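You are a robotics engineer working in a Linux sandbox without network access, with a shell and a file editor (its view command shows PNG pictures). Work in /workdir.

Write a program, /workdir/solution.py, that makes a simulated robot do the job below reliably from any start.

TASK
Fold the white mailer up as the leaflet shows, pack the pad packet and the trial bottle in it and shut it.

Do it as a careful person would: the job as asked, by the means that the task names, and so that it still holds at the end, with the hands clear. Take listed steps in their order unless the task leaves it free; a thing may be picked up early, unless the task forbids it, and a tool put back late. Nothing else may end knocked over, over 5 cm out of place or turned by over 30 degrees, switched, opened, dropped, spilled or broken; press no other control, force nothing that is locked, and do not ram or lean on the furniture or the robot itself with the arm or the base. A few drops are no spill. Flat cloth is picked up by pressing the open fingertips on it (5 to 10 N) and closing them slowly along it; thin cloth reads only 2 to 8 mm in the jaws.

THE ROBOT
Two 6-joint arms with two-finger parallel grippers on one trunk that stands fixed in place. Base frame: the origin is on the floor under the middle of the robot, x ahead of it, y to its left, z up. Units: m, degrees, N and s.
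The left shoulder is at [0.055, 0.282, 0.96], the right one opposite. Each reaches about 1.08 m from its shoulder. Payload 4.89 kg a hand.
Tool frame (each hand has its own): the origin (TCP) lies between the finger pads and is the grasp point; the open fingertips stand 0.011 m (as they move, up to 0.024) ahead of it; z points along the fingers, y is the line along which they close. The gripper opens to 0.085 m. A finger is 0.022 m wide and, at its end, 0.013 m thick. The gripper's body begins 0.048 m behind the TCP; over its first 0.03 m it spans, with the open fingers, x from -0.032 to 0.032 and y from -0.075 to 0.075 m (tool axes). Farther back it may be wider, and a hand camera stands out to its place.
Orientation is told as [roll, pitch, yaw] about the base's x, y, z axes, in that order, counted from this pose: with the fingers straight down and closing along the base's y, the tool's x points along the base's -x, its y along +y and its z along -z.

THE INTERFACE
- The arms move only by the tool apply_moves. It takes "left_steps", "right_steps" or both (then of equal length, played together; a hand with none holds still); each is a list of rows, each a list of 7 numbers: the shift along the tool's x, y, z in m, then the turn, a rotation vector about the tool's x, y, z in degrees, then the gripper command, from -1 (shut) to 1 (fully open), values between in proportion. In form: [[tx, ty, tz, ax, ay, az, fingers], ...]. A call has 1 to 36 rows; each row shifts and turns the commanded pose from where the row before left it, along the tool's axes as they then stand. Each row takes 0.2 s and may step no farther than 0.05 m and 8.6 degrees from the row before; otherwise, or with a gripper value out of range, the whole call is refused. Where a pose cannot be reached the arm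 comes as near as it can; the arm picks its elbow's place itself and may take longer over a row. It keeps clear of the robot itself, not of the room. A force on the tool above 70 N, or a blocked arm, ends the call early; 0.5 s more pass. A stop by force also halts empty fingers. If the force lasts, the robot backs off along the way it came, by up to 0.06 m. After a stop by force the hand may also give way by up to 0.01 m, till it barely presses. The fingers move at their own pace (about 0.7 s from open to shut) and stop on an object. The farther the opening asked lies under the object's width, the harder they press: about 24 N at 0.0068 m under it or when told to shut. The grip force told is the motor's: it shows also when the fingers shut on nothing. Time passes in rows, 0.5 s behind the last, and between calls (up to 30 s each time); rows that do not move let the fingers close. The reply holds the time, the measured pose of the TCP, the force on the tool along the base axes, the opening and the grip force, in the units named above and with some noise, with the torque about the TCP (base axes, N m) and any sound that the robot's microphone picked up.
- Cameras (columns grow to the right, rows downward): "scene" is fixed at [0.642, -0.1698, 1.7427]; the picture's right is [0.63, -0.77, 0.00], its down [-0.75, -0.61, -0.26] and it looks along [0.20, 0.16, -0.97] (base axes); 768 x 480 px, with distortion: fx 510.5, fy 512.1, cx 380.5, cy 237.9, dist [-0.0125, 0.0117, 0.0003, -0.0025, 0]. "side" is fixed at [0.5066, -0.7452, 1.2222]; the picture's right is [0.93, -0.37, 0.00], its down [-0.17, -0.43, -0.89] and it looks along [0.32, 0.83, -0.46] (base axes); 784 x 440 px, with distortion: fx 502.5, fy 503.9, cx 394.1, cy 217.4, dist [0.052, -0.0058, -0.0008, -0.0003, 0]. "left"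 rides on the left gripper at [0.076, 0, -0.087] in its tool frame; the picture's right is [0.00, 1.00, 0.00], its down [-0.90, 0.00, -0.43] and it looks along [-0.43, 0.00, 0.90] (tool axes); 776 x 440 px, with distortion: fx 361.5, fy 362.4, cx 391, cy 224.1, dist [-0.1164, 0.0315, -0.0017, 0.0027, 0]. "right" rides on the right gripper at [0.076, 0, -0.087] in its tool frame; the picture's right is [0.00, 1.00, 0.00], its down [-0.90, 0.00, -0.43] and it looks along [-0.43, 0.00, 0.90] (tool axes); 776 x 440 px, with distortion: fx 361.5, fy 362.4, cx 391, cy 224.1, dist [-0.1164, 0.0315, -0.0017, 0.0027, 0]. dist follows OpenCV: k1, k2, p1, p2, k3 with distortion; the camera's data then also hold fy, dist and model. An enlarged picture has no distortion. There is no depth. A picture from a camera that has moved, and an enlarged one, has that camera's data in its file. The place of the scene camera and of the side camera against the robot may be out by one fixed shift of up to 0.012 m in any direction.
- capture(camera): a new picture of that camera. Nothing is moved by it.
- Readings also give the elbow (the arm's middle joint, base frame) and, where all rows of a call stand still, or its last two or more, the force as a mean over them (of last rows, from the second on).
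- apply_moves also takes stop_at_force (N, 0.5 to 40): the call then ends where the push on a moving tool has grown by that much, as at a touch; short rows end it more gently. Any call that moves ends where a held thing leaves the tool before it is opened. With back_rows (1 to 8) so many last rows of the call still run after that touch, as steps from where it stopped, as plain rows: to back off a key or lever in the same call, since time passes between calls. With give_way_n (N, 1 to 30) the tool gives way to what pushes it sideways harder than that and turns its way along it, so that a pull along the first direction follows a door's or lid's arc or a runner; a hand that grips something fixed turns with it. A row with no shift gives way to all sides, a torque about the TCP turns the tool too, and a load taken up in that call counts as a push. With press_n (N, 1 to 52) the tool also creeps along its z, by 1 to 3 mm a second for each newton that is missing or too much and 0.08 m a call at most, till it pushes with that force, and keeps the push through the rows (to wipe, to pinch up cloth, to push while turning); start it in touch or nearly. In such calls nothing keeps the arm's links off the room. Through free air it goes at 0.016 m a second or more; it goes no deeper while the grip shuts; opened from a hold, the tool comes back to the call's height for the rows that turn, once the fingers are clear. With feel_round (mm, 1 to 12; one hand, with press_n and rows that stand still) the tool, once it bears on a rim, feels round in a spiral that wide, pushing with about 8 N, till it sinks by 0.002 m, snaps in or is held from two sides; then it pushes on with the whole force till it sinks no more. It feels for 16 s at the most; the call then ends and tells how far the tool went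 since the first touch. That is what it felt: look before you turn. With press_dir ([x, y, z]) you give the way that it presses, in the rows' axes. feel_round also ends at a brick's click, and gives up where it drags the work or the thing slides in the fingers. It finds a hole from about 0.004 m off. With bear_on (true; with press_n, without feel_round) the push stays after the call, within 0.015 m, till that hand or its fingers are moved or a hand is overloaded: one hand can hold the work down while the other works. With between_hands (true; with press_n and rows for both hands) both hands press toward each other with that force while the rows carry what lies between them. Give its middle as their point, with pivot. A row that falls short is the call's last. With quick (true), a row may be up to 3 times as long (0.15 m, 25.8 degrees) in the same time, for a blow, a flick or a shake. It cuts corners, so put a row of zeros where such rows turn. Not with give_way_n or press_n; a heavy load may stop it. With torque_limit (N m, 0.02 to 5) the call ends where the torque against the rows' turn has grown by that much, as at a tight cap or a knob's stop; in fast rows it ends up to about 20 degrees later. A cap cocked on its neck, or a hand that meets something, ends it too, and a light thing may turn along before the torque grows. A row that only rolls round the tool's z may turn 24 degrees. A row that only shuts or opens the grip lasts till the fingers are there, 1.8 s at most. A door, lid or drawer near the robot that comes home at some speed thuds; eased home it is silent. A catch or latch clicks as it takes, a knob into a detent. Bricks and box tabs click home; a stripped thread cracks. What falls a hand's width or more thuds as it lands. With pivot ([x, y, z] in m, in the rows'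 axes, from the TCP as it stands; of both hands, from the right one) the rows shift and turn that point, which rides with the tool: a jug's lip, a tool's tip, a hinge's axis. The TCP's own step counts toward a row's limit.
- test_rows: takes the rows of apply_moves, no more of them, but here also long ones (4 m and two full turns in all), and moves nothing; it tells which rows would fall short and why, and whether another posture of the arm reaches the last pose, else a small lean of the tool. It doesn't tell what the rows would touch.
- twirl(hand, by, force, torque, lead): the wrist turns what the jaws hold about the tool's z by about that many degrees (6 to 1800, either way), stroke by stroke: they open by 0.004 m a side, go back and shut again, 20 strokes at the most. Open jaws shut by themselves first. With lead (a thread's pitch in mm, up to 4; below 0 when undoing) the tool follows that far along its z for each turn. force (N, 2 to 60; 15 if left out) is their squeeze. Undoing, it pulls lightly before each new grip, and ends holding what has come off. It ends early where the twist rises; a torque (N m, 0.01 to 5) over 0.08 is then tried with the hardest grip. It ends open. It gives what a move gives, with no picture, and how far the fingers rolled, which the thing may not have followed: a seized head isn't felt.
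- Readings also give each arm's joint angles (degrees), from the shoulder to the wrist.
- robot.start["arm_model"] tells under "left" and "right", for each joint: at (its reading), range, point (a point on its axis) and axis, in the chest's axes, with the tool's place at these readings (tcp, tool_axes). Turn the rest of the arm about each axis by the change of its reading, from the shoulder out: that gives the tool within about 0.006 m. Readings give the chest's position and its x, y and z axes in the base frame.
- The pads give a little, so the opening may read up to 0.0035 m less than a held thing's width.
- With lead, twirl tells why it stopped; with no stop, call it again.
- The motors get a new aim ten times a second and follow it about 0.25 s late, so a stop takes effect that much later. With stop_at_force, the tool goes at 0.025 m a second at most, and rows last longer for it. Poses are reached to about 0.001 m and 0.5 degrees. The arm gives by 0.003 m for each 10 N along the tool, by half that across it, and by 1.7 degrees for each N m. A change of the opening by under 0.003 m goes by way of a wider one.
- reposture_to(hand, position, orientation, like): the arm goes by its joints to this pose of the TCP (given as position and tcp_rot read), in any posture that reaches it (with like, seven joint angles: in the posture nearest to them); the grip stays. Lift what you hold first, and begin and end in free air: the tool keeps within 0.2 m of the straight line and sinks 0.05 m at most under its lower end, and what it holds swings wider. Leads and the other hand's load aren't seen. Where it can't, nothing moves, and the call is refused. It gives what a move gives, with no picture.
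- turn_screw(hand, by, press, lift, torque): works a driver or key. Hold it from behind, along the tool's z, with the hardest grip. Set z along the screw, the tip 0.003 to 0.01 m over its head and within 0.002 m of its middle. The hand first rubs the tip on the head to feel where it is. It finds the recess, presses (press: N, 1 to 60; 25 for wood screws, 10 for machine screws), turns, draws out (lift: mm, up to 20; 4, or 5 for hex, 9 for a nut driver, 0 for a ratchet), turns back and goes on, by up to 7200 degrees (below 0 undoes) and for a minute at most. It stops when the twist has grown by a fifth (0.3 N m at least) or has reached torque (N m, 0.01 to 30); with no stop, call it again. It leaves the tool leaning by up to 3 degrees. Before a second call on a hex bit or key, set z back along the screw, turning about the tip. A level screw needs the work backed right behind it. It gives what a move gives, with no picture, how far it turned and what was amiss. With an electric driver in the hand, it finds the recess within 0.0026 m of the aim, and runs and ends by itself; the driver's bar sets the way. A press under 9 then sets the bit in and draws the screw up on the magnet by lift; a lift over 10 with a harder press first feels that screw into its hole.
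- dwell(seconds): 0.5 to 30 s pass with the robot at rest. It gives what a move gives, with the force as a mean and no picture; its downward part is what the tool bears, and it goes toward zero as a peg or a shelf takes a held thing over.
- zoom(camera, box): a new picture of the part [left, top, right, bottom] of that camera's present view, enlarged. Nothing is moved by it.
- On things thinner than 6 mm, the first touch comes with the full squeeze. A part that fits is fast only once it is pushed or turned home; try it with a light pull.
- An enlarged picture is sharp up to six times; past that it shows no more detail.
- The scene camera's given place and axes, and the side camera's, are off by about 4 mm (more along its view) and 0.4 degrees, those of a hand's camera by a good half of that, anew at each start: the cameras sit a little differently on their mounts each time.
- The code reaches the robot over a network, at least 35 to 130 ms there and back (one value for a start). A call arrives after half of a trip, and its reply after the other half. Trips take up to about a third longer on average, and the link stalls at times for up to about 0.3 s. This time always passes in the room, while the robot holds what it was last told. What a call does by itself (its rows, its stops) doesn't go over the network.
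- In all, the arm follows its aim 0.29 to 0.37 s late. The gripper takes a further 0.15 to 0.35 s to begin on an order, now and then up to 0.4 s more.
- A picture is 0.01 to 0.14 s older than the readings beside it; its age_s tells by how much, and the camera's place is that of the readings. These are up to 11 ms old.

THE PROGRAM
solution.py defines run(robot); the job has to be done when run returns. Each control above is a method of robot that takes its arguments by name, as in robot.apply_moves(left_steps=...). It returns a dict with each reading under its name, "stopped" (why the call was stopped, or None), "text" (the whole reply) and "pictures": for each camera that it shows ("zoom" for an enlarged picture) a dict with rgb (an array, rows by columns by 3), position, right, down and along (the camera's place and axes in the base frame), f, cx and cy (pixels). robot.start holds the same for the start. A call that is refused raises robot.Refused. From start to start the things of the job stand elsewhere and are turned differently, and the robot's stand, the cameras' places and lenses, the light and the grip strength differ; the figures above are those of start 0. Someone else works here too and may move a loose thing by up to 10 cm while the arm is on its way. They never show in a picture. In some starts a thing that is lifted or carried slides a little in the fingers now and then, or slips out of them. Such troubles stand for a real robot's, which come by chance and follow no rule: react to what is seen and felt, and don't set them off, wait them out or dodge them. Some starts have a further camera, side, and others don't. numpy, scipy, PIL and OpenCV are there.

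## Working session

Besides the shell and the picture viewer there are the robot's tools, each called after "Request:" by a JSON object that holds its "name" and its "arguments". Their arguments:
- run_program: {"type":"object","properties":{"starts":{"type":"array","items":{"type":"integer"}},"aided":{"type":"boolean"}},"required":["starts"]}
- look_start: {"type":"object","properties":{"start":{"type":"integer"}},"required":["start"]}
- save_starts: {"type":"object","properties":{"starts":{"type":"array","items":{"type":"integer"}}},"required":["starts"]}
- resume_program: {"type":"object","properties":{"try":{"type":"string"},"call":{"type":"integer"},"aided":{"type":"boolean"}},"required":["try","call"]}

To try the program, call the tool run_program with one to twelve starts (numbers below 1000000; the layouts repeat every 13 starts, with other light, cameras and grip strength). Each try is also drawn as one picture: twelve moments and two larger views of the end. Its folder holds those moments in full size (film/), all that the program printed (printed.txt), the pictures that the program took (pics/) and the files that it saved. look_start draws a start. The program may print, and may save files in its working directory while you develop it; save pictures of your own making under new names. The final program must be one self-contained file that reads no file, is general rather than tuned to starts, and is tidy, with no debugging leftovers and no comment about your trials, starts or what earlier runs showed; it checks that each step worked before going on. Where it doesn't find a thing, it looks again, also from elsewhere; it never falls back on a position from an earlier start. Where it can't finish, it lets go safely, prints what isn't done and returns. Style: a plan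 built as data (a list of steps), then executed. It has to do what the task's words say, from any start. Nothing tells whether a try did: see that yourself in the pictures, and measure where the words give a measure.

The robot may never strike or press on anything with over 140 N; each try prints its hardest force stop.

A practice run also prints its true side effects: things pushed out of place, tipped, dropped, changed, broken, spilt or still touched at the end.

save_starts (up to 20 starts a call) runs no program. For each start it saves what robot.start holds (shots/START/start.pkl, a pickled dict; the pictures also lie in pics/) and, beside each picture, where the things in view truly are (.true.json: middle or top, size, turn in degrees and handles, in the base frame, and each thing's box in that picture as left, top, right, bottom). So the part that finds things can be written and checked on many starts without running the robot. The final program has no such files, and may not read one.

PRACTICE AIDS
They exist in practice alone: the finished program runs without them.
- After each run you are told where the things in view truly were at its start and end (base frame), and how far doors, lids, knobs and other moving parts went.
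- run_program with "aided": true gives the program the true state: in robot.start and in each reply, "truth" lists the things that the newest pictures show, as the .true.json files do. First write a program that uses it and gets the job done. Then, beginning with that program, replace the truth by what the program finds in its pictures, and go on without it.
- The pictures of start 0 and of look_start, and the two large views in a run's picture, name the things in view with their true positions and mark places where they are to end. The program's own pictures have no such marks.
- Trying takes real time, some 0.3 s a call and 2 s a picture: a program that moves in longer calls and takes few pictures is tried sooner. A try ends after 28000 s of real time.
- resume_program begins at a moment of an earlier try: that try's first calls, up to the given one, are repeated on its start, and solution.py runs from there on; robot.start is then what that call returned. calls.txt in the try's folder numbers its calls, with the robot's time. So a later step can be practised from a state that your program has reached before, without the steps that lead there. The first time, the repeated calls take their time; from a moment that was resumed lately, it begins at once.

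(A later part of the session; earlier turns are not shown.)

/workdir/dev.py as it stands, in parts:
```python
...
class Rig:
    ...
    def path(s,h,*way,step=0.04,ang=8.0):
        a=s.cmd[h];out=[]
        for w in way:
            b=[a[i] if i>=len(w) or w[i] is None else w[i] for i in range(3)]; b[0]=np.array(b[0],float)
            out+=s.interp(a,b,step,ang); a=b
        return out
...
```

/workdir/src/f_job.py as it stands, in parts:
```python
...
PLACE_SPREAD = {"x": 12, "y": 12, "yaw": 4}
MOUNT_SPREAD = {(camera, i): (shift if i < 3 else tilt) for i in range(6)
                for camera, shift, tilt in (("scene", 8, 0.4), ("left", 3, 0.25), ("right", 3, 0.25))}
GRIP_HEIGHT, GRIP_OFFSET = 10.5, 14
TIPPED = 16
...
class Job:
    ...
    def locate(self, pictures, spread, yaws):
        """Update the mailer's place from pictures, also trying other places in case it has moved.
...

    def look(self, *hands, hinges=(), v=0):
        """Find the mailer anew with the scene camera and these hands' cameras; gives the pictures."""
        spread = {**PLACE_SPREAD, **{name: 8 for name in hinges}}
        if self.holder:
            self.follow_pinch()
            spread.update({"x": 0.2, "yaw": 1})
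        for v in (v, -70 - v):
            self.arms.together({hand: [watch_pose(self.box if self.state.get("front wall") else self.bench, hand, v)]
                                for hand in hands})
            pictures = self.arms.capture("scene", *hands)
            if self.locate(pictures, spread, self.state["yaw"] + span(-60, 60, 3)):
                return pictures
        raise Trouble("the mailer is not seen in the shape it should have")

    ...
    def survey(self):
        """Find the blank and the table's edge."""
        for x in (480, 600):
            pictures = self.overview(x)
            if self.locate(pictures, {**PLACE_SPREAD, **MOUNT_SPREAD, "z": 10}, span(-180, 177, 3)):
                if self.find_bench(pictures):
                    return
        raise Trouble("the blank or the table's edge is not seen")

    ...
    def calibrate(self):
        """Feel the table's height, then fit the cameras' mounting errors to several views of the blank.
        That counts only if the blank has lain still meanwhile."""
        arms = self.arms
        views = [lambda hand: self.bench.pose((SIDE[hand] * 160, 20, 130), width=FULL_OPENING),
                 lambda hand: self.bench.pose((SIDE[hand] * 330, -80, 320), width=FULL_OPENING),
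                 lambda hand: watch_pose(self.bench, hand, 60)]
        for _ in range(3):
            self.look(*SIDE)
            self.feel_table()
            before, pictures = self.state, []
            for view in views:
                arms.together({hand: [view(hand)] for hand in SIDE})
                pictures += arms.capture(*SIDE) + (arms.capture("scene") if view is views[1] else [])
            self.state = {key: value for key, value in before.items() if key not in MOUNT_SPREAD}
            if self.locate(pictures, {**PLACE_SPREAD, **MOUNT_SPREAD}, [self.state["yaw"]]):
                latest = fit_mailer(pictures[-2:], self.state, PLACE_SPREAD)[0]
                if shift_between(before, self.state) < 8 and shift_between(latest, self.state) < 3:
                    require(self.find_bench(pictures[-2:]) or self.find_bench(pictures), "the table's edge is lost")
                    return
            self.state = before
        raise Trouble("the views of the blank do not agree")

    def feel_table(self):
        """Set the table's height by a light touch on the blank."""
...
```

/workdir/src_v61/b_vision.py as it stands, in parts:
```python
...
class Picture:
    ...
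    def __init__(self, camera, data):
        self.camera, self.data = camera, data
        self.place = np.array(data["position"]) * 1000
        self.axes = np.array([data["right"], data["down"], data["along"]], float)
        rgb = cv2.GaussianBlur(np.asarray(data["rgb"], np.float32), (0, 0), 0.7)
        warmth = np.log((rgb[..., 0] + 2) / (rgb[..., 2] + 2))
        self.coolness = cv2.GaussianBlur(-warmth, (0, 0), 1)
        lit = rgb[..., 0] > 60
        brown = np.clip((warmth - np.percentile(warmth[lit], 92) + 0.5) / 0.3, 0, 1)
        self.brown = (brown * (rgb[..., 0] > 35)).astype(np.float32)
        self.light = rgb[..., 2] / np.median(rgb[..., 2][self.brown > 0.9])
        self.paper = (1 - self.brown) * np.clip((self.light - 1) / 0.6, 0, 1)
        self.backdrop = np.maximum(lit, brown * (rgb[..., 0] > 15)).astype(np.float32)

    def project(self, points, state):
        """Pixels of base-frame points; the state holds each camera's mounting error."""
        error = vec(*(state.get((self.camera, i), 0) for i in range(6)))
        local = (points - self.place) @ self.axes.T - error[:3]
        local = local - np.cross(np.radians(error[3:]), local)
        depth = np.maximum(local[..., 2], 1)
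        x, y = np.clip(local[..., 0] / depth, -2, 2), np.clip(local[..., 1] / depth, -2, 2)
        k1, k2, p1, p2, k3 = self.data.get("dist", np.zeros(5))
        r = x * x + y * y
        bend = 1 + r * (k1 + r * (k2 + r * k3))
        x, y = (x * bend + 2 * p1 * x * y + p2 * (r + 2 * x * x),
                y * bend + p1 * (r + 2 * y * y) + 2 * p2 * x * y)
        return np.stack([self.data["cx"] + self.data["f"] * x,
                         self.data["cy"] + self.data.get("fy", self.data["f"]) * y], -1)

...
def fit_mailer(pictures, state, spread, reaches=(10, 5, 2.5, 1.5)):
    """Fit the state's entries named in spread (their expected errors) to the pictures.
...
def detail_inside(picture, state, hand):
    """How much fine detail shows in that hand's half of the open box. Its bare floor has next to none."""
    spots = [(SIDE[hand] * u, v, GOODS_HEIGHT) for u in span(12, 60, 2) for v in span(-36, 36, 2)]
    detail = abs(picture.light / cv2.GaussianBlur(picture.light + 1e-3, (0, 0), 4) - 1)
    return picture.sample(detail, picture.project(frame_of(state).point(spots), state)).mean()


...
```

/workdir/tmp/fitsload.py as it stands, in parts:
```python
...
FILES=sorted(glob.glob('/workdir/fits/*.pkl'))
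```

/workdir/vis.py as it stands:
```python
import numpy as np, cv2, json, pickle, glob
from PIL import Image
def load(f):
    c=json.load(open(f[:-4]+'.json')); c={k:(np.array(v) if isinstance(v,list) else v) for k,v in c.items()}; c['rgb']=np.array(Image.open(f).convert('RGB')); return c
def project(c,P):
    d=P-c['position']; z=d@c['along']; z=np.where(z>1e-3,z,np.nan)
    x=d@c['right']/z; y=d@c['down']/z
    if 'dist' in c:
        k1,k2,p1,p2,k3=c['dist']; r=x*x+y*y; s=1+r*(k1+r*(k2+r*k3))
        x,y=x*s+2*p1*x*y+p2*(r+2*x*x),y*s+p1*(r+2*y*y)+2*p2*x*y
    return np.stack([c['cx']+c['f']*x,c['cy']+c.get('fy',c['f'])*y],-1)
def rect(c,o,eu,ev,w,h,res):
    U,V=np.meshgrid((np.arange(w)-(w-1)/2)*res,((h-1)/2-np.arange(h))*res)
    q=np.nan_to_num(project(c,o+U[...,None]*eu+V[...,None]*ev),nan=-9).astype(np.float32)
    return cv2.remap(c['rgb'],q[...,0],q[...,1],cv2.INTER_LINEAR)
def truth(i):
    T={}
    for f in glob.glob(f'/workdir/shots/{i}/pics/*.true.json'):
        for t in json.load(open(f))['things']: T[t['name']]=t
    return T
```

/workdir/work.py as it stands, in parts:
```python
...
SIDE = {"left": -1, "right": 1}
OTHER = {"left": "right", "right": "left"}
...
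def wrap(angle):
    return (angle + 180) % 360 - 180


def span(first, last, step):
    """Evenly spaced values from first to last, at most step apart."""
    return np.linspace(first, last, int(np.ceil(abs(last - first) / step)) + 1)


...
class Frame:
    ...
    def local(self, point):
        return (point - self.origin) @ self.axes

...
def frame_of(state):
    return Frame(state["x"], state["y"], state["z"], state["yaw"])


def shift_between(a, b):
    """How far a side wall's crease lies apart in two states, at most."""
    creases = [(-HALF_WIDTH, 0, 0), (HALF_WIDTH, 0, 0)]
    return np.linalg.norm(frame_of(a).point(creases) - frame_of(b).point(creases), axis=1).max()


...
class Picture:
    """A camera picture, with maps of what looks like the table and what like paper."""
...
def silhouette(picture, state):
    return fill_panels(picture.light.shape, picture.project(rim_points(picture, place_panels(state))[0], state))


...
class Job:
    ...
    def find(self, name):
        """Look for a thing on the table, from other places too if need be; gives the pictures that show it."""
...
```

Request:
{"name": "save_starts", "arguments": {"starts": [220,221,222,223,224,225,226,227,228,229,230,231,232,233,234,235,236,237,238,239]}}

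```text
shots/220: start.pkl, pics/000_scene.true.json, pics/000_right.true.json, pics/000_left.true.json, pics/000_side.true.json
shots/221: start.pkl, pics/000_scene.true.json, pics/000_right.true.json, pics/000_left.true.json, pics/000_side.true.json
shots/222: start.pkl, pics/000_scene.true.json, pics/000_right.true.json, pics/000_left.true.json, pics/000_side.true.json
shots/223: start.pkl, pics/000_scene.true.json, pics/000_right.true.json, pics/000_left.true.json, pics/000_side.true.json
shots/224: start.pkl, pics/000_scene.true.json, pics/000_right.true.json, pics/000_left.true.json, pics/000_side.true.json
shots/225: start.pkl, pics/000_scene.true.json, pics/000_right.true.json, pics/000_left.true.json, pics/000_side.true.json
shots/226: start.pkl, pics/000_scene.true.json, pics/000_right.true.json, pics/000_left.true.json, pics/000_side.true.json
shots/227: start.pkl, pics/000_scene.true.json, pics/000_right.true.json, pics/000_left.true.json, pics/000_side.true.json
shots/228: start.pkl, pics/000_scene.true.json, pics/000_right.true.json, pics/000_left.true.json, pics/000_side.true.json
shots/229: start.pkl, pics/000_scene.true.json, pics/000_right.true.json, pics/000_left.true.json, pics/000_side.true.json
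shots/230: start.pkl, pics/000_scene.true.json, pics/000_right.true.json, pics/000_left.true.json, pics/000_side.true.json
shots/231: start.pkl, pics/000_scene.true.json, pics/000_right.true.json, pics/000_left.true.json, pics/000_side.true.json
shots/232: start.pkl, pics/000_scene.true.json, pics/000_right.true.json, pics/000_left.true.json, pics/000_side.true.json
shots/233: start.pkl, pics/000_scene.true.json, pics/000_right.true.json, pics/000_left.true.json, pics/000_side.true.json
shots/234: start.pkl, pics/000_scene.true.json, pics/000_right.true.json, pics/000_left.true.json, pics/000_side.true.json
shots/235: start.pkl, pics/000_scene.true.json, pics/000_right.true.json, pics/000_left.true.json, pics/000_side.true.json
shots/236: start.pkl, pics/000_scene.true.json, pics/000_right.true.json, pics/000_left.true.json, pics/000_side.true.json
shots/237: start.pkl, pics/000_scene.true.json, pics/000_right.true.json, pics/000_left.true.json, pics/000_side.true.json
shots/238: start.pkl, pics/000_scene.true.json, pics/000_right.true.json, pics/000_left.true.json, pics/000_side.true.json
shots/239: start.pkl, pics/000_scene.true.json, pics/000_right.true.json, pics/000_left.true.json, pics/000_side.true.json
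```

Request:
{"name": "save_starts", "arguments": {"starts": [240,241,242,243,244,245,246,247,248,249,250,251,252,253,254,255,256,257,258,1007]}}

```text
shots/240: start.pkl, pics/000_scene.true.json, pics/000_right.true.json, pics/000_left.true.json, pics/000_side.true.json
shots/241: start.pkl, pics/000_scene.true.json, pics/000_right.true.json, pics/000_left.true.json, pics/000_side.true.json
shots/242: start.pkl, pics/000_scene.true.json, pics/000_right.true.json, pics/000_left.true.json, pics/000_side.true.json
shots/243: start.pkl, pics/000_scene.true.json, pics/000_right.true.json, pics/000_left.true.json, pics/000_side.true.json
shots/244: start.pkl, pics/000_scene.true.json, pics/000_right.true.json, pics/000_left.true.json, pics/000_side.true.json
shots/245: start.pkl, pics/000_scene.true.json, pics/000_right.true.json, pics/000_left.true.json, pics/000_side.true.json
shots/246: start.pkl, pics/000_scene.true.json, pics/000_right.true.json, pics/000_left.true.json, pics/000_side.true.json
shots/247: start.pkl, pics/000_scene.true.json, pics/000_right.true.json, pics/000_left.true.json, pics/000_side.true.json
shots/248: start.pkl, pics/000_scene.true.json, pics/000_right.true.json, pics/000_left.true.json, pics/000_side.true.json
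shots/249: start.pkl, pics/000_scene.true.json, pics/000_right.true.json, pics/000_left.true.json, pics/000_side.true.json
shots/250: start.pkl, pics/000_scene.true.json, pics/000_right.true.json, pics/000_left.true.json, pics/000_side.true.json
shots/251: start.pkl, pics/000_scene.true.json, pics/000_right.true.json, pics/000_left.true.json, pics/000_side.true.json
shots/252: start.pkl, pics/000_scene.true.json, pics/000_right.true.json, pics/000_left.true.json, pics/000_side.true.json
shots/253: start.pkl, pics/000_scene.true.json, pics/000_right.true.json, pics/000_left.true.json, pics/000_side.true.json
shots/254: start.pkl, pics/000_scene.true.json, pics/000_right.true.json, pics/000_left.true.json, pics/000_side.true.json
shots/255: start.pkl, pics/000_scene.true.json, pics/000_right.true.json, pics/000_left.true.json, pics/000_side.true.json
shots/256: start.pkl, pics/000_scene.true.json, pics/000_right.true.json, pics/000_left.true.json, pics/000_side.true.json
shots/257: start.pkl, pics/000_scene.true.json, pics/000_right.true.json, pics/000_left.true.json, pics/000_side.true.json
shots/258: start.pkl, pics/000_scene.true.json, pics/000_right.true.json, pics/000_left.true.json, pics/000_side.true.json
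shots/1007: start.pkl, pics/000_scene.true.json, pics/000_right.true.json, pics/000_left.true.json, pics/000_side.true.json
```

```bash
cd /workdir; cat > tmp/expo.py <<'E'
import sys,glob,pickle; sys.path.insert(0,'/workdir')
from work import *
import vis
R=[]
for d in sorted(glob.glob('/workdir/shots/*'),key=lambda p:int(p.split('/')[-1])):
    i=int(d.split('/')[-1]); st=pickle.load(open(d+'/start.pkl','rb')); m=vis.truth(i)['white mailer']
    s={'x':m['centre'][0]*1000,'y':m['centre'][1]*1000,'z':740,'yaw':m['yaw']}
    for c in('scene','left','right'):
        p=Picture(c,st['pictures'][c]); rgb=np.array(p.data['rgb']); sil=silhouette(p,s)
        inn=cv2.erode(sil,np.ones((15,15)))>0; ring=(cv2.dilate(sil,np.ones((41,41)))-cv2.dilate(sil,np.ones((15,15))))>0
        lit=rgb[...,0]>60
        t=np.median(rgb[p.brown>0.9],0); w=np.median(rgb[inn&lit&(p.brown<.9)],0) if (inn&lit&(p.brown<.9)).sum()>300 else np.full(3,np.nan)
        R.append((i,c,t,w,np.log(t[0]/t[2]),np.log(w[0]/w[2]),w[2]/t[2],(p.brown>.9).mean()))
pickle.dump(R,open('/workdir/tmp/expo.pkl','wb'))
np.set_printoptions(precision=2,suppress=True)
for c in('scene','left','right'):
    S=[r for r in R if r[1]==c]
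    for n,f in(('table R',lambda r:r[2][0]),('warm t',lambda r:r[4]),('warm p',lambda r:r[5]),('gap',lambda r:r[4]-r[5]),('light',lambda r:r[6]),('share',lambda r:r[7])):
        print(c,n,np.nanpercentile([f(r) for r in S],(0,3,10,50,90,97,100)))
for r in sorted(R,key=lambda r:-r[2][0])[:8]+sorted(R,key=lambda r:r[2][0])[:5]: print(r[0],r[1],r[2],r[3],np.array(r[4:]))
E
python3 tmp/expo.py 2>&1 | grep -v Warn
```

```text
scene table R [ 97.   104.28 110.   127.   144.   151.72 159.  ]
scene warm t [0.26 0.42 0.49 0.56 0.66 0.72 0.77]
scene warm p [-0.22 -0.07 -0.01  0.05  0.15  0.18  0.24]
scene gap [0.47 0.47 0.49 0.5  0.52 0.53 0.54]
scene light [2.47 2.52 2.56 2.67 2.85 3.02 3.13]
scene share [0.15 0.2  0.24 0.32 0.4  0.42 0.45]
left table R [ 75.    88.76 103.   133.   161.6  174.44 185.  ]
left warm t [0.36 0.44 0.48 0.57 0.66 0.7  0.98]
left warm p [-0.06 -0.04 -0.01  0.05  0.13  0.16  0.42]
left gap [0.36 0.48 0.5  0.52 0.55 0.59 0.61]
left light [2.43 2.53 2.58 2.75 2.94 3.33 4.28]
left share [0.27 0.3  0.31 0.41 0.49 0.51 0.57]
right table R [100.   114.   119.4  142.   166.8  174.24 254.  ]
right warm t [0.15 0.44 0.48 0.56 0.65 0.71 0.78]
right warm p [-0.09 -0.05 -0.02  0.05  0.13  0.17  0.24]
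right gap [0.16 0.48 0.49 0.51 0.54 0.56 0.58]
right light [0.43 2.27 2.41 2.52 2.72 2.85 3.06]
right share [0.09 0.16 0.26 0.34 0.45 0.5  0.83]
1007 right [254. 201. 156.] [255. 255. 255.] [0.49 0.   1.63 0.37]
32 right [191. 149. 109.] [255. 255. 254.] [0.56 0.   2.33 0.33]
233 left [185. 136. 101.] [255. 255. 255.] [0.61 0.   2.52 0.44]
252 left [183. 138.  97.] [255. 255. 246.] [0.63 0.04 2.54 0.31]
32 left [179. 130.  92.] [255. 255. 242.] [0.67 0.05 2.63 0.48]
1 right [175. 138. 106.] [251. 252. 249.] [0.5  0.01 2.35 0.34]
7 right [174. 120.  82.] [240. 221. 200.] [0.75 0.18 2.44 0.28]
212 left [173. 125.  88.] [253. 242. 227.] [0.68 0.11 2.58 0.33]
216 left [75. 57. 49.] [204. 202. 198.] [0.43 0.03 4.04 0.31]
228 left [75. 55. 43.] [137. 133. 135.] [0.56 0.01 3.14 0.48]
245 left [88. 67. 54.] [148. 148. 152.] [ 0.49 -0.03  2.81  0.45]
28 left [89. 67. 49.] [148. 149. 146.] [0.6  0.01 2.98 0.33]
250 left [90. 65. 49.] [153. 147. 142.] [0.61 0.07 2.9  0.51]
```

```bash
cd /workdir; python3 - <<'E'
p='src/b_vision.py'; s=open(p).read()
a=s.index("        lit = rgb[..., 0] > 60\n"); b=s.index("    def project(self")
s=s[:a]+'''        warmest = np.percentile(warmth[rgb[..., 0] > 50], 92)
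        brown = np.clip((warmth - warmest + 0.5) / 0.3, 0, 1) * (rgb[..., 2] < 245)
        table = np.median(rgb[(brown > 0.9) & (rgb[..., 0] > 35)], 0)
        red, self.light = rgb[..., 0] / table[0], rgb[..., 2] / table[2]
        self.brown = (brown * (red > 0.26)).astype(np.float32)
        self.paper = (1 - self.brown) * np.clip((self.light - 1) / 0.6, 0, 1)
        self.backdrop = np.maximum(red > 0.45, brown * (red > 0.11)).astype(np.float32)

'''+s[b:]
open(p,'w').write(s)
p='src/f_job.py'; s=open(p).read()
s=s.replace('''    def look(self, *hands, hinges=(), v=0):
        """Find the mailer anew with the scene camera and these hands' cameras; gives the pictures."""
        spread = {**PLACE_SPREAD, **{name: 8 for name in hinges}}
''','''    def look(self, *hands, hinges=(), v=0, spread=PLACE_SPREAD):
        """Find the mailer anew with the scene camera and these hands' cameras; gives the pictures."""
        spread = {**spread, **{name: 8 for name in hinges}}
''')
s=s.replace('''            self.look(*SIDE)
            self.feel_table()''','''            self.look(*SIDE, spread=ROUGH_SPREAD)
            self.feel_table()''')
s=s.replace('''self.locate(pictures, {**PLACE_SPREAD, **MOUNT_SPREAD, "z": 10}, span(-180, 177, 3))''','''self.locate(pictures, ROUGH_SPREAD, span(-180, 177, 3))''')
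s=s.replace('''GRIP_HEIGHT, GRIP_OFFSET''','''ROUGH_SPREAD = {**PLACE_SPREAD, **MOUNT_SPREAD, "z": 10}
GRIP_HEIGHT, GRIP_OFFSET''',1)
open(p,'w').write(s)
E
./mk.sh dev; ls fits | wc -l
cat > tmp/gain.py <<'E'
from fitsload import *
import multiprocessing as mp
def one(f):
    raw,state,spread,yaws,T,bench=pickle.load(open(f,'rb'))
    m=T.get('white mailer')
    if not m or len(spread)>6: return None
    kind=('held' if spread['x']<1 else 'lid' if state.get('lid') else 'open' if state.get('front wall') else 'flat')
    out=[]
    for R in (0,70,200,255,300):
        pics=[]
        for c,d in raw:
            p=Picture(c,d)
            if R and c!='scene':
                t=np.median(d['rgb'][p.brown>.9][:,0]); p=Picture(c,dict(d,rgb=np.clip(d['rgb']*(R/t),0,255).round()))
            pics.append(p)
        s,q=fit_mailer(pics,state,spread); F=frame_of(s)
        err=np.r_[-F.local(np.array(m['centre'])*1000)[:2],wrap(s['yaw']-m['yaw'])]
        det=[detail_inside(p,s,OTHER[p.camera]) for p in pics[1:]] if kind=='open' else []
        out.append((q,err,det))
    return kind,out,shift_between(state,{'x':m['centre'][0]*1000,'y':m['centre'][1]*1000,'z':state['z'],'yaw':m['yaw']})
if __name__=='__main__':
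    with mp.Pool(2) as p: R=[r for r in p.map(one,FILES[-330::2]) if r and r[2]<10]
    np.set_printoptions(precision=2,suppress=True,linewidth=200)
    for k in sorted({r[0] for r in R}):
        S=[r[1] for r in R if r[0]==k]
        for j,g in enumerate((0,70,200,255,300)):
            E=np.array([r[j][1] for r in S]); Q=[r[j][0] for r in S]
            print(k,len(S),g,'q',np.percentile(Q,(0,10,50)),'mean',E.mean(0),'sd',E.std(0),'max',abs(E).max(0))
            if k=='open':
                D0=np.concatenate([r[0][2] for r in S]); D=np.concatenate([r[j][2] for r in S]); print('     empty',np.percentile(D[D0<.055],(50,100)).round(3).tolist(),'full',np.percentile(D[D0>.055],(0,10,50)).round(3).tolist())
E
cd tmp; time OMP_NUM_THREADS=1 python3 gain.py
```

```text
929
flat 9 0 q [0.57 0.63 0.83] mean [-0.62 -0.12 -0.13] sd [0.82 1.1  0.25] max [2.44 2.34 0.41]
flat 9 70 q [0.57 0.63 0.83] mean [-0.62 -0.12 -0.13] sd [0.82 1.1  0.25] max [2.44 2.34 0.41]
flat 9 200 q [0.54 0.65 0.83] mean [-0.64 -0.13 -0.13] sd [0.9  1.12 0.26] max [2.75 2.35 0.47]
flat 9 255 q [0.51 0.62 0.75] mean [-0.63 -0.11 -0.16] sd [1.02 1.19 0.29] max [3.18 2.41 0.62]
flat 9 300 q [0.5  0.51 0.66] mean [-0.53 -0.1  -0.15] sd [1.03 1.25 0.31] max [3.16 2.51 0.66]
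held 40 0 q [0.44 0.49 0.6 ] mean [-0.04 -0.13  0.03] sd [0.75 0.34 0.35] max [1.99 0.81 0.68]
held 40 70 q [0.44 0.5  0.61] mean [-0.04 -0.13  0.03] sd [0.75 0.34 0.35] max [1.99 0.81 0.68]
held 40 200 q [0.44 0.5  0.59] mean [-0.1  -0.12  0.03] sd [0.79 0.34 0.34] max [1.99 0.8  0.68]
held 40 255 q [0.4  0.48 0.54] mean [-0.18 -0.07  0.05] sd [0.84 0.34 0.33] max [2.06 0.79 0.72]
held 40 300 q [0.38 0.47 0.54] mean [-0.19 -0.07  0.06] sd [0.85 0.35 0.33] max [2.06 0.84 0.71]
lid 24 0 q [0.61 0.67 0.76] mean [ 0.63 -0.36 -0.09] sd [0.66 1.16 0.35] max [1.82 3.82 0.67]
lid 24 70 q [0.62 0.67 0.75] mean [ 0.64 -0.35 -0.09] sd [0.66 1.16 0.34] max [1.88 3.81 0.62]
lid 24 200 q [0.62 0.67 0.75] mean [ 0.65 -0.33 -0.09] sd [0.66 1.17 0.34] max [1.82 3.85 0.63]
lid 24 255 q [0.56 0.64 0.73] mean [ 0.75 -0.23 -0.12] sd [0.71 1.17 0.34] max [1.96 3.98 0.76]
lid 24 300 q [0.55 0.62 0.69] mean [ 0.81  0.04 -0.11] sd [0.75 1.18 0.34] max [2.05 4.34 0.8 ]
open 69 0 q [0.48 0.56 0.68] mean [ 0.66 -0.91 -0.16] sd [0.78 0.85 0.36] max [2.27 2.92 1.14]
     empty [0.024, 0.047] full [0.109, 0.117, 0.149]
open 69 70 q [0.48 0.56 0.67] mean [ 0.64 -0.91 -0.16] sd [0.78 0.85 0.36] max [2.24 2.9  1.13]
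     empty [0.024, 0.047] full [0.109, 0.117, 0.149]
open 69 200 q [0.48 0.54 0.67] mean [ 0.66 -0.93 -0.17] sd [0.78 0.84 0.36] max [2.28 2.93 1.13]
     empty [0.023, 0.047] full [0.076, 0.088, 0.107]
open 69 255 q [0.47 0.53 0.66] mean [ 0.74 -0.89 -0.21] sd [0.82 0.87 0.37] max [2.27 2.95 1.19]
     empty [0.023, 0.045] full [0.043, 0.053, 0.07]
open 69 300 q [0.45 0.5  0.62] mean [ 0.81 -0.8  -0.23] sd [0.82 1.   0.39] max [2.39 2.93 1.16]
     empty [0.02, 0.039] full [0.025, 0.034, 0.047]
real	0m56.094s
user	1m43.886s
sys	0m1.477s
```

```bash
cd /workdir; head -c 1200 runs/062_start1004/calls.txt; echo; for d in runs/062_*; do echo $d $(grep -c -i 'held thing' $d/calls.txt) $(grep -i 'stop' $d/calls.txt | grep -v stop_at | cut -c1-12 | tr '\n' ' ' | head -c 200); done
```

```text
1 2.3 s apply_moves
2 2.4 s capture
3 2.5 s capture
4 2.6 s capture
5 8.3 s apply_moves
6 8.4 s capture
7 8.5 s capture
8 8.6 s capture
9 10.8 s apply_moves
10 13.9 s apply_moves
11 15.2 s apply_moves
12 18.3 s apply_moves
13 18.4 s capture
14 18.4 s capture
15 20.6 s apply_moves
16 20.6 s capture
17 20.8 s capture
18 20.9 s capture
19 24.0 s apply_moves
20 24.1 s capture
21 24.2 s capture
22 28.3 s apply_moves
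23 28.3 s capture
24 28.4 s capture
25 28.5 s capture
26 32.2 s apply_moves
27 32.2 s capture
28 33.2 s apply_moves
29 34.9 s apply_moves
30 37.4 s apply_moves
31 38.3 s apply_moves
32 40.6 s apply_moves
33 41.6 s apply_moves
34 43.8 s apply_moves
35 46.0 s apply_moves
36 47.6 s apply_moves
37 50.7 s apply_moves
38 50.7 s capture
39 50.8 s capture
40 50.9 s capture
41 54.4 s apply_moves
42 54.5 s capture
43 55.4 s apply_moves
44 57.1 s apply_moves
45 59.6 s apply_moves
46 60.5 s apply_moves
47 62.0 s apply_moves
48 64.3 s apply_moves
49 65.8 s apply_moves
50 67.5 s apply_moves
51 70.5 s apply_moves
52 70.6 s capture
53 70.7 s capture
54 70.8 s capture
55 71.9 s apply_moves
56 72.0 s capture
57 72.1 s capture
58 72.2 s capture
59 75.4 s apply_moves
60 75.5 s capture
61 76.4 s
runs/062_start1000 0
runs/062_start1001 0
runs/062_start1002 0
runs/062_start1003 0
runs/062_start1004 0
runs/062_start1005 0
runs/062_start1006 0
runs/062_start1007 0
runs/062_start1008 0
runs/062_start1009 0
runs/062_start1010 0
runs/062_start1011 0
```

```bash
cd /workdir; cat > tmp/seq.py <<'E'
import sys,glob,difflib
def seq(d):
    L=[l.split() for l in open(d+'/calls.txt') if l[0].isdigit()]
    return ''.join(l[3][0] if l[3][0]!='a' else '.' for l in L),L
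D=sorted(glob.glob('/workdir/runs/%03d_*'%int(sys.argv[1])))
for d in D:
    s,L=seq(d); i=s.find('d'); s=s[i:]
    import re
    print(d.split('start')[1],i,re.sub(r'(\.+|c+|d+)',lambda m:{'.':str(len(m[0])),'c':'_abcdefgh'[min(8,len(m[0]))],'d':'~'}[m[0][0]],s))
E
python3 tmp/seq.py 62
```

```text
1000 79 ~1~1~1~1~1~2b5b4b2b22b7b5b4b1b22b5c1c1a6b5c1c1c1a6b5c1c4b3b4c4b3b12a7c6c8a4c1c
1001 85 ~1~1~1~1~1~2b5b4b2b22b7b5b4b1b22b5c1c1a6b5c1c1c1a6b5c1c4b3b4c4b3b12a7c6c8a4c1c
1002 85 ~1~1~1~1~1~1~2b5b4b2b23b7b5b4b1b22b5c1c1a6b5c1c1c1a6b5c1c4b3b4c4b3b12a7c6c8a4c1c
1003 73 ~1~1~1~1~1~1~2b5b4b2b22b7b5b4b1b23b5c1c1a7a1a6b5c1c1c1a6b5c1c4b3b4c4b3b12a7c6c8a4c1c
1004 92 ~1~1~1~1~1~2b5b4b2b23b7b5b4b1b22b5c1c1a7a1a6b5c1c1c1a6b5c1c4b3b4c4b3b12a7c6c8a4c1c
1005 85 ~1~1~1~1~1~2b5b4b2b23b7b5b4b1b23b5c1c1a7b3c1c1a6b5c1c1c1a6b5c1c4b3b4c4b3b12a7c6c8a4c1c
1006 93 ~1~1~1~1~1~2b5b4b2b23b7b5b4b1b22b5c1c1a6b5c1c1c1a6b5c1c4b3b4c4b3b12a7c6c8a4c1c
1007 -1 a
1008 77 ~1~1~1~1~1~2b5b4b2b22b7b5b4b1b22b5c1c1a6b5c1c1c1a6b5c1c4b3b4c4b3b12a7c6c8a4c1c
1009 71 ~1~1~1~2b5b4b2b22b7b5b4b1b22b5c1c1a6b5c1c1c1a6b5c1c4b3b4c4b3b12a7c6c8a4c1c
1010 86 ~1~1~1~1~2b5b4b2b23b7b5b4b1b23b1b5c1c1a6b5c1c1c1a6b5c1c4b3b4c4b3b12a7c6c8a4c1c
1011 87 ~1~1~1~1~1~1~2b5b4b2b22b7b5b4b1b22b5c1c1a6b5c1c1c1a6b5c1c4b3b4c4b3b12a7c6c8a4c1c
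```

```bash
cd /workdir; python3 - <<'E'
from PIL import Image,ImageDraw
import glob,re
M=Image.new('RGB',(1600,3*230))
for r,s in enumerate((1003,1004,1005)):
    d='runs/062_start%d'%s
    L=[l.split() for l in open(d+'/calls.txt') if l[0].isdigit()]
    q=''.join(l[3][0] if l[3][0]!='a' else '.' for l in L)
    m=re.search(r'ccc\.ccc\.c\.{7}c',q); i=m.start()+8
    caps=[j for j in range(i,len(q)) if q[j]=='c']
    caps=caps[:4] if s!=1005 else [caps[0],caps[1],caps[2],caps[4]]
    print(s,[(L[j][0],L[j][1],L[j][3][:3]) for j in range(i,i+14)])
    for k,j in enumerate(caps):
        f=glob.glob(d+'/pics/%03d_*.png'%(j+1))[0]; im=Image.open(f).convert('RGB').resize((400,230)); ImageDraw.Draw(im).text((3,3),f[9:],fill=(255,255,0)); M.paste(im,(k*400,r*230))
M.save('tmp/m.png')
E
```

```text
1003 [('195', '352.8', 'cap'), ('196', '353.7', 'app'), ('197', '355.3', 'app'), ('198', '357.6', 'app'), ('199', '358.4', 'app'), ('200', '360.3', 'app'), ('201', '362.6', 'app'), ('202', '365.4', 'app'), ('203', '365.5', 'cap'), ('204', '368.2', 'app'), ('205', '368.3', 'cap'), ('206', '369.2', 'app'), ('207', '370.9', 'app'), ('208', '372.9', 'app')]Traceback (most recent call last):
  File "<stdin>", line 13, in <module>
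IndexError: list index out of range
```

View /workdir/tmp/m.png

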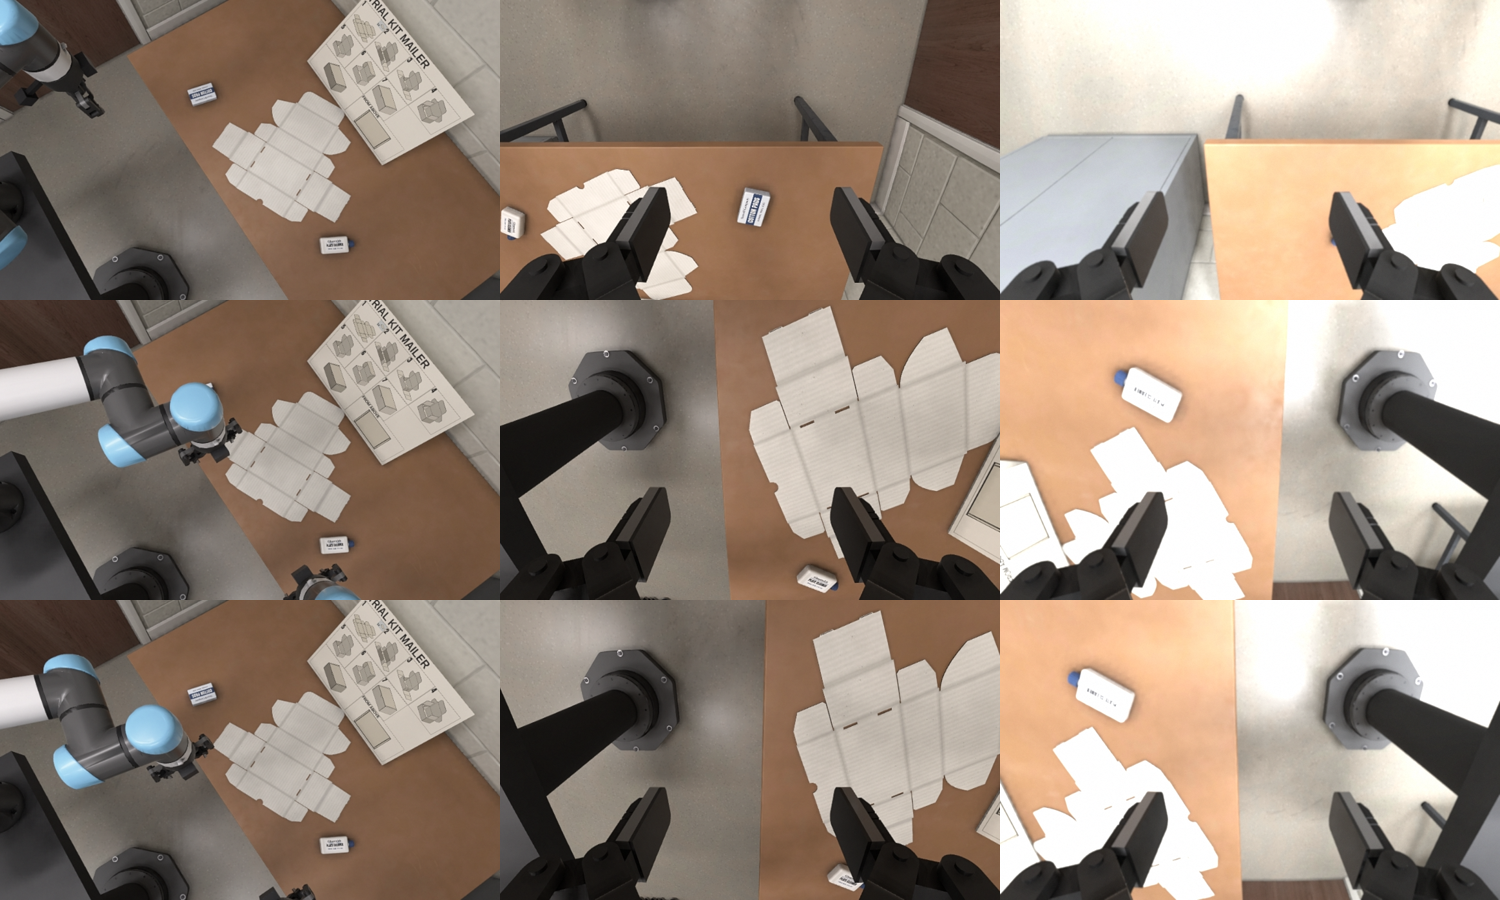

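```bash
cd /workdir; for s in 1003 1005; do ls runs/062_start$s/pics | grep png | tr '\n' ' ' | sed 's/.png//g; s/_scene/s/g; s/_left/l/g; s/_right/r/g'; echo; done; ls runs/062_start1003
```

```text
000l 000r 000s 000_side 002s 003l 004r 007s 008l 009r 015l 016r 019l 020r 021s 023l 024r 027s 028l 029r 031s 032l 033r 035s 036l 037r 044s 045l 046r 053s 054l 055r 062s 063l 064r 071s 072l 073r 103s 104l 111s 112l 118s 119l 122s 123l 150s 151l 160s 161r 168s 169r 175s 176r 178s 179r 206s 207r 213s 214l 215r 217s 218l 219r 221l 229l 232l 239s 240r 246s 247l 248r 250s 251l 252r 254s 255l 256r 258r 265s 266l 272s 273l 274r 276s 277l 278r 283s 284l 288s 289l 294s 295l 296r 301s 302r 306s 307r 321l 330s 331l 332r 339s 340l 341r 350r 355s 356l 357r 359s 360l 361r 
000l 000r 000s 000_side 002s 003l 004r 006s 007l 008r 014l 015r 018l 019r 020s 022l 023r 026s 027l 028r 030l 043s 044l 045r 047s 048l 049r 051r 064s 065l 066r 068s 069l 070r 077s 078l 079r 086s 087l 088r 116s 117l 124s 125l 131s 132l 135s 136l 164s 165l 174s 175r 182s 183r 188s 189r 191s 192r 219s 220r 226s 227l 228r 230s 231l 232r 234l 242s 243r 247s 248l 249r 251s 252l 253r 255l 262s 263r 269s 270l 271r 273s 274l 275r 277s 278l 279r 281r 288s 289l 295s 296l 297r 299s 300l 301r 306s 307l 311s 312l 317s 318l 319r 324s 325r 329s 330r 344l 353s 354l 355r 362s 363l 364r 373r 378s 379l 380r 382s 383l 384r 
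calls.txt
film
film.png
pics
printed.txt
solution.py
```

```bash
cd /workdir; python3 - <<'E'
from PIL import Image,ImageDraw
import glob,re
M=Image.new('RGB',(1600,2*230))
for r,(s,ns) in enumerate(((1003,(217,221,229,232)),(1005,(230,234,242,247)))):
    for k,j in enumerate(ns):
        f=glob.glob('runs/062_start%d/pics/%03d_*.png'%(s,j))[0]; im=Image.open(f).convert('RGB').resize((400,230)); ImageDraw.Draw(im).text((3,3),f[9:],fill=(255,255,0)); M.paste(im,(k*400,r*230))
M.save('tmp/m.png')
E
sed -n 196,225p runs/062_start1005/calls.txt | tr '\n' ';' | sed 's/apply_moves/m/g'
```

```text
196 360.3 s m;197 362.3 s m;198 362.3 s capture;199 362.4 s capture;200 362.5 s capture;201 366.0 s m;202 366.0 s capture;203 366.1 s capture;204 366.2 s capture;205 370.0 s m;206 370.1 s capture;207 371.1 s m;208 372.8 s m;209 375.3 s m;210 376.2 s m;211 379.7 s m;212 380.6 s m;213 383.7 s m;214 383.8 s capture;215 383.9 s capture;216 386.1 s m;217 387.8 s m;218 390.9 s m;219 390.9 s capture;220 391.0 s capture;221 391.1 s capture;222 394.5 s m;223 394.6 s capture;224 394.7 s capture;225 394.7 s capture;
```

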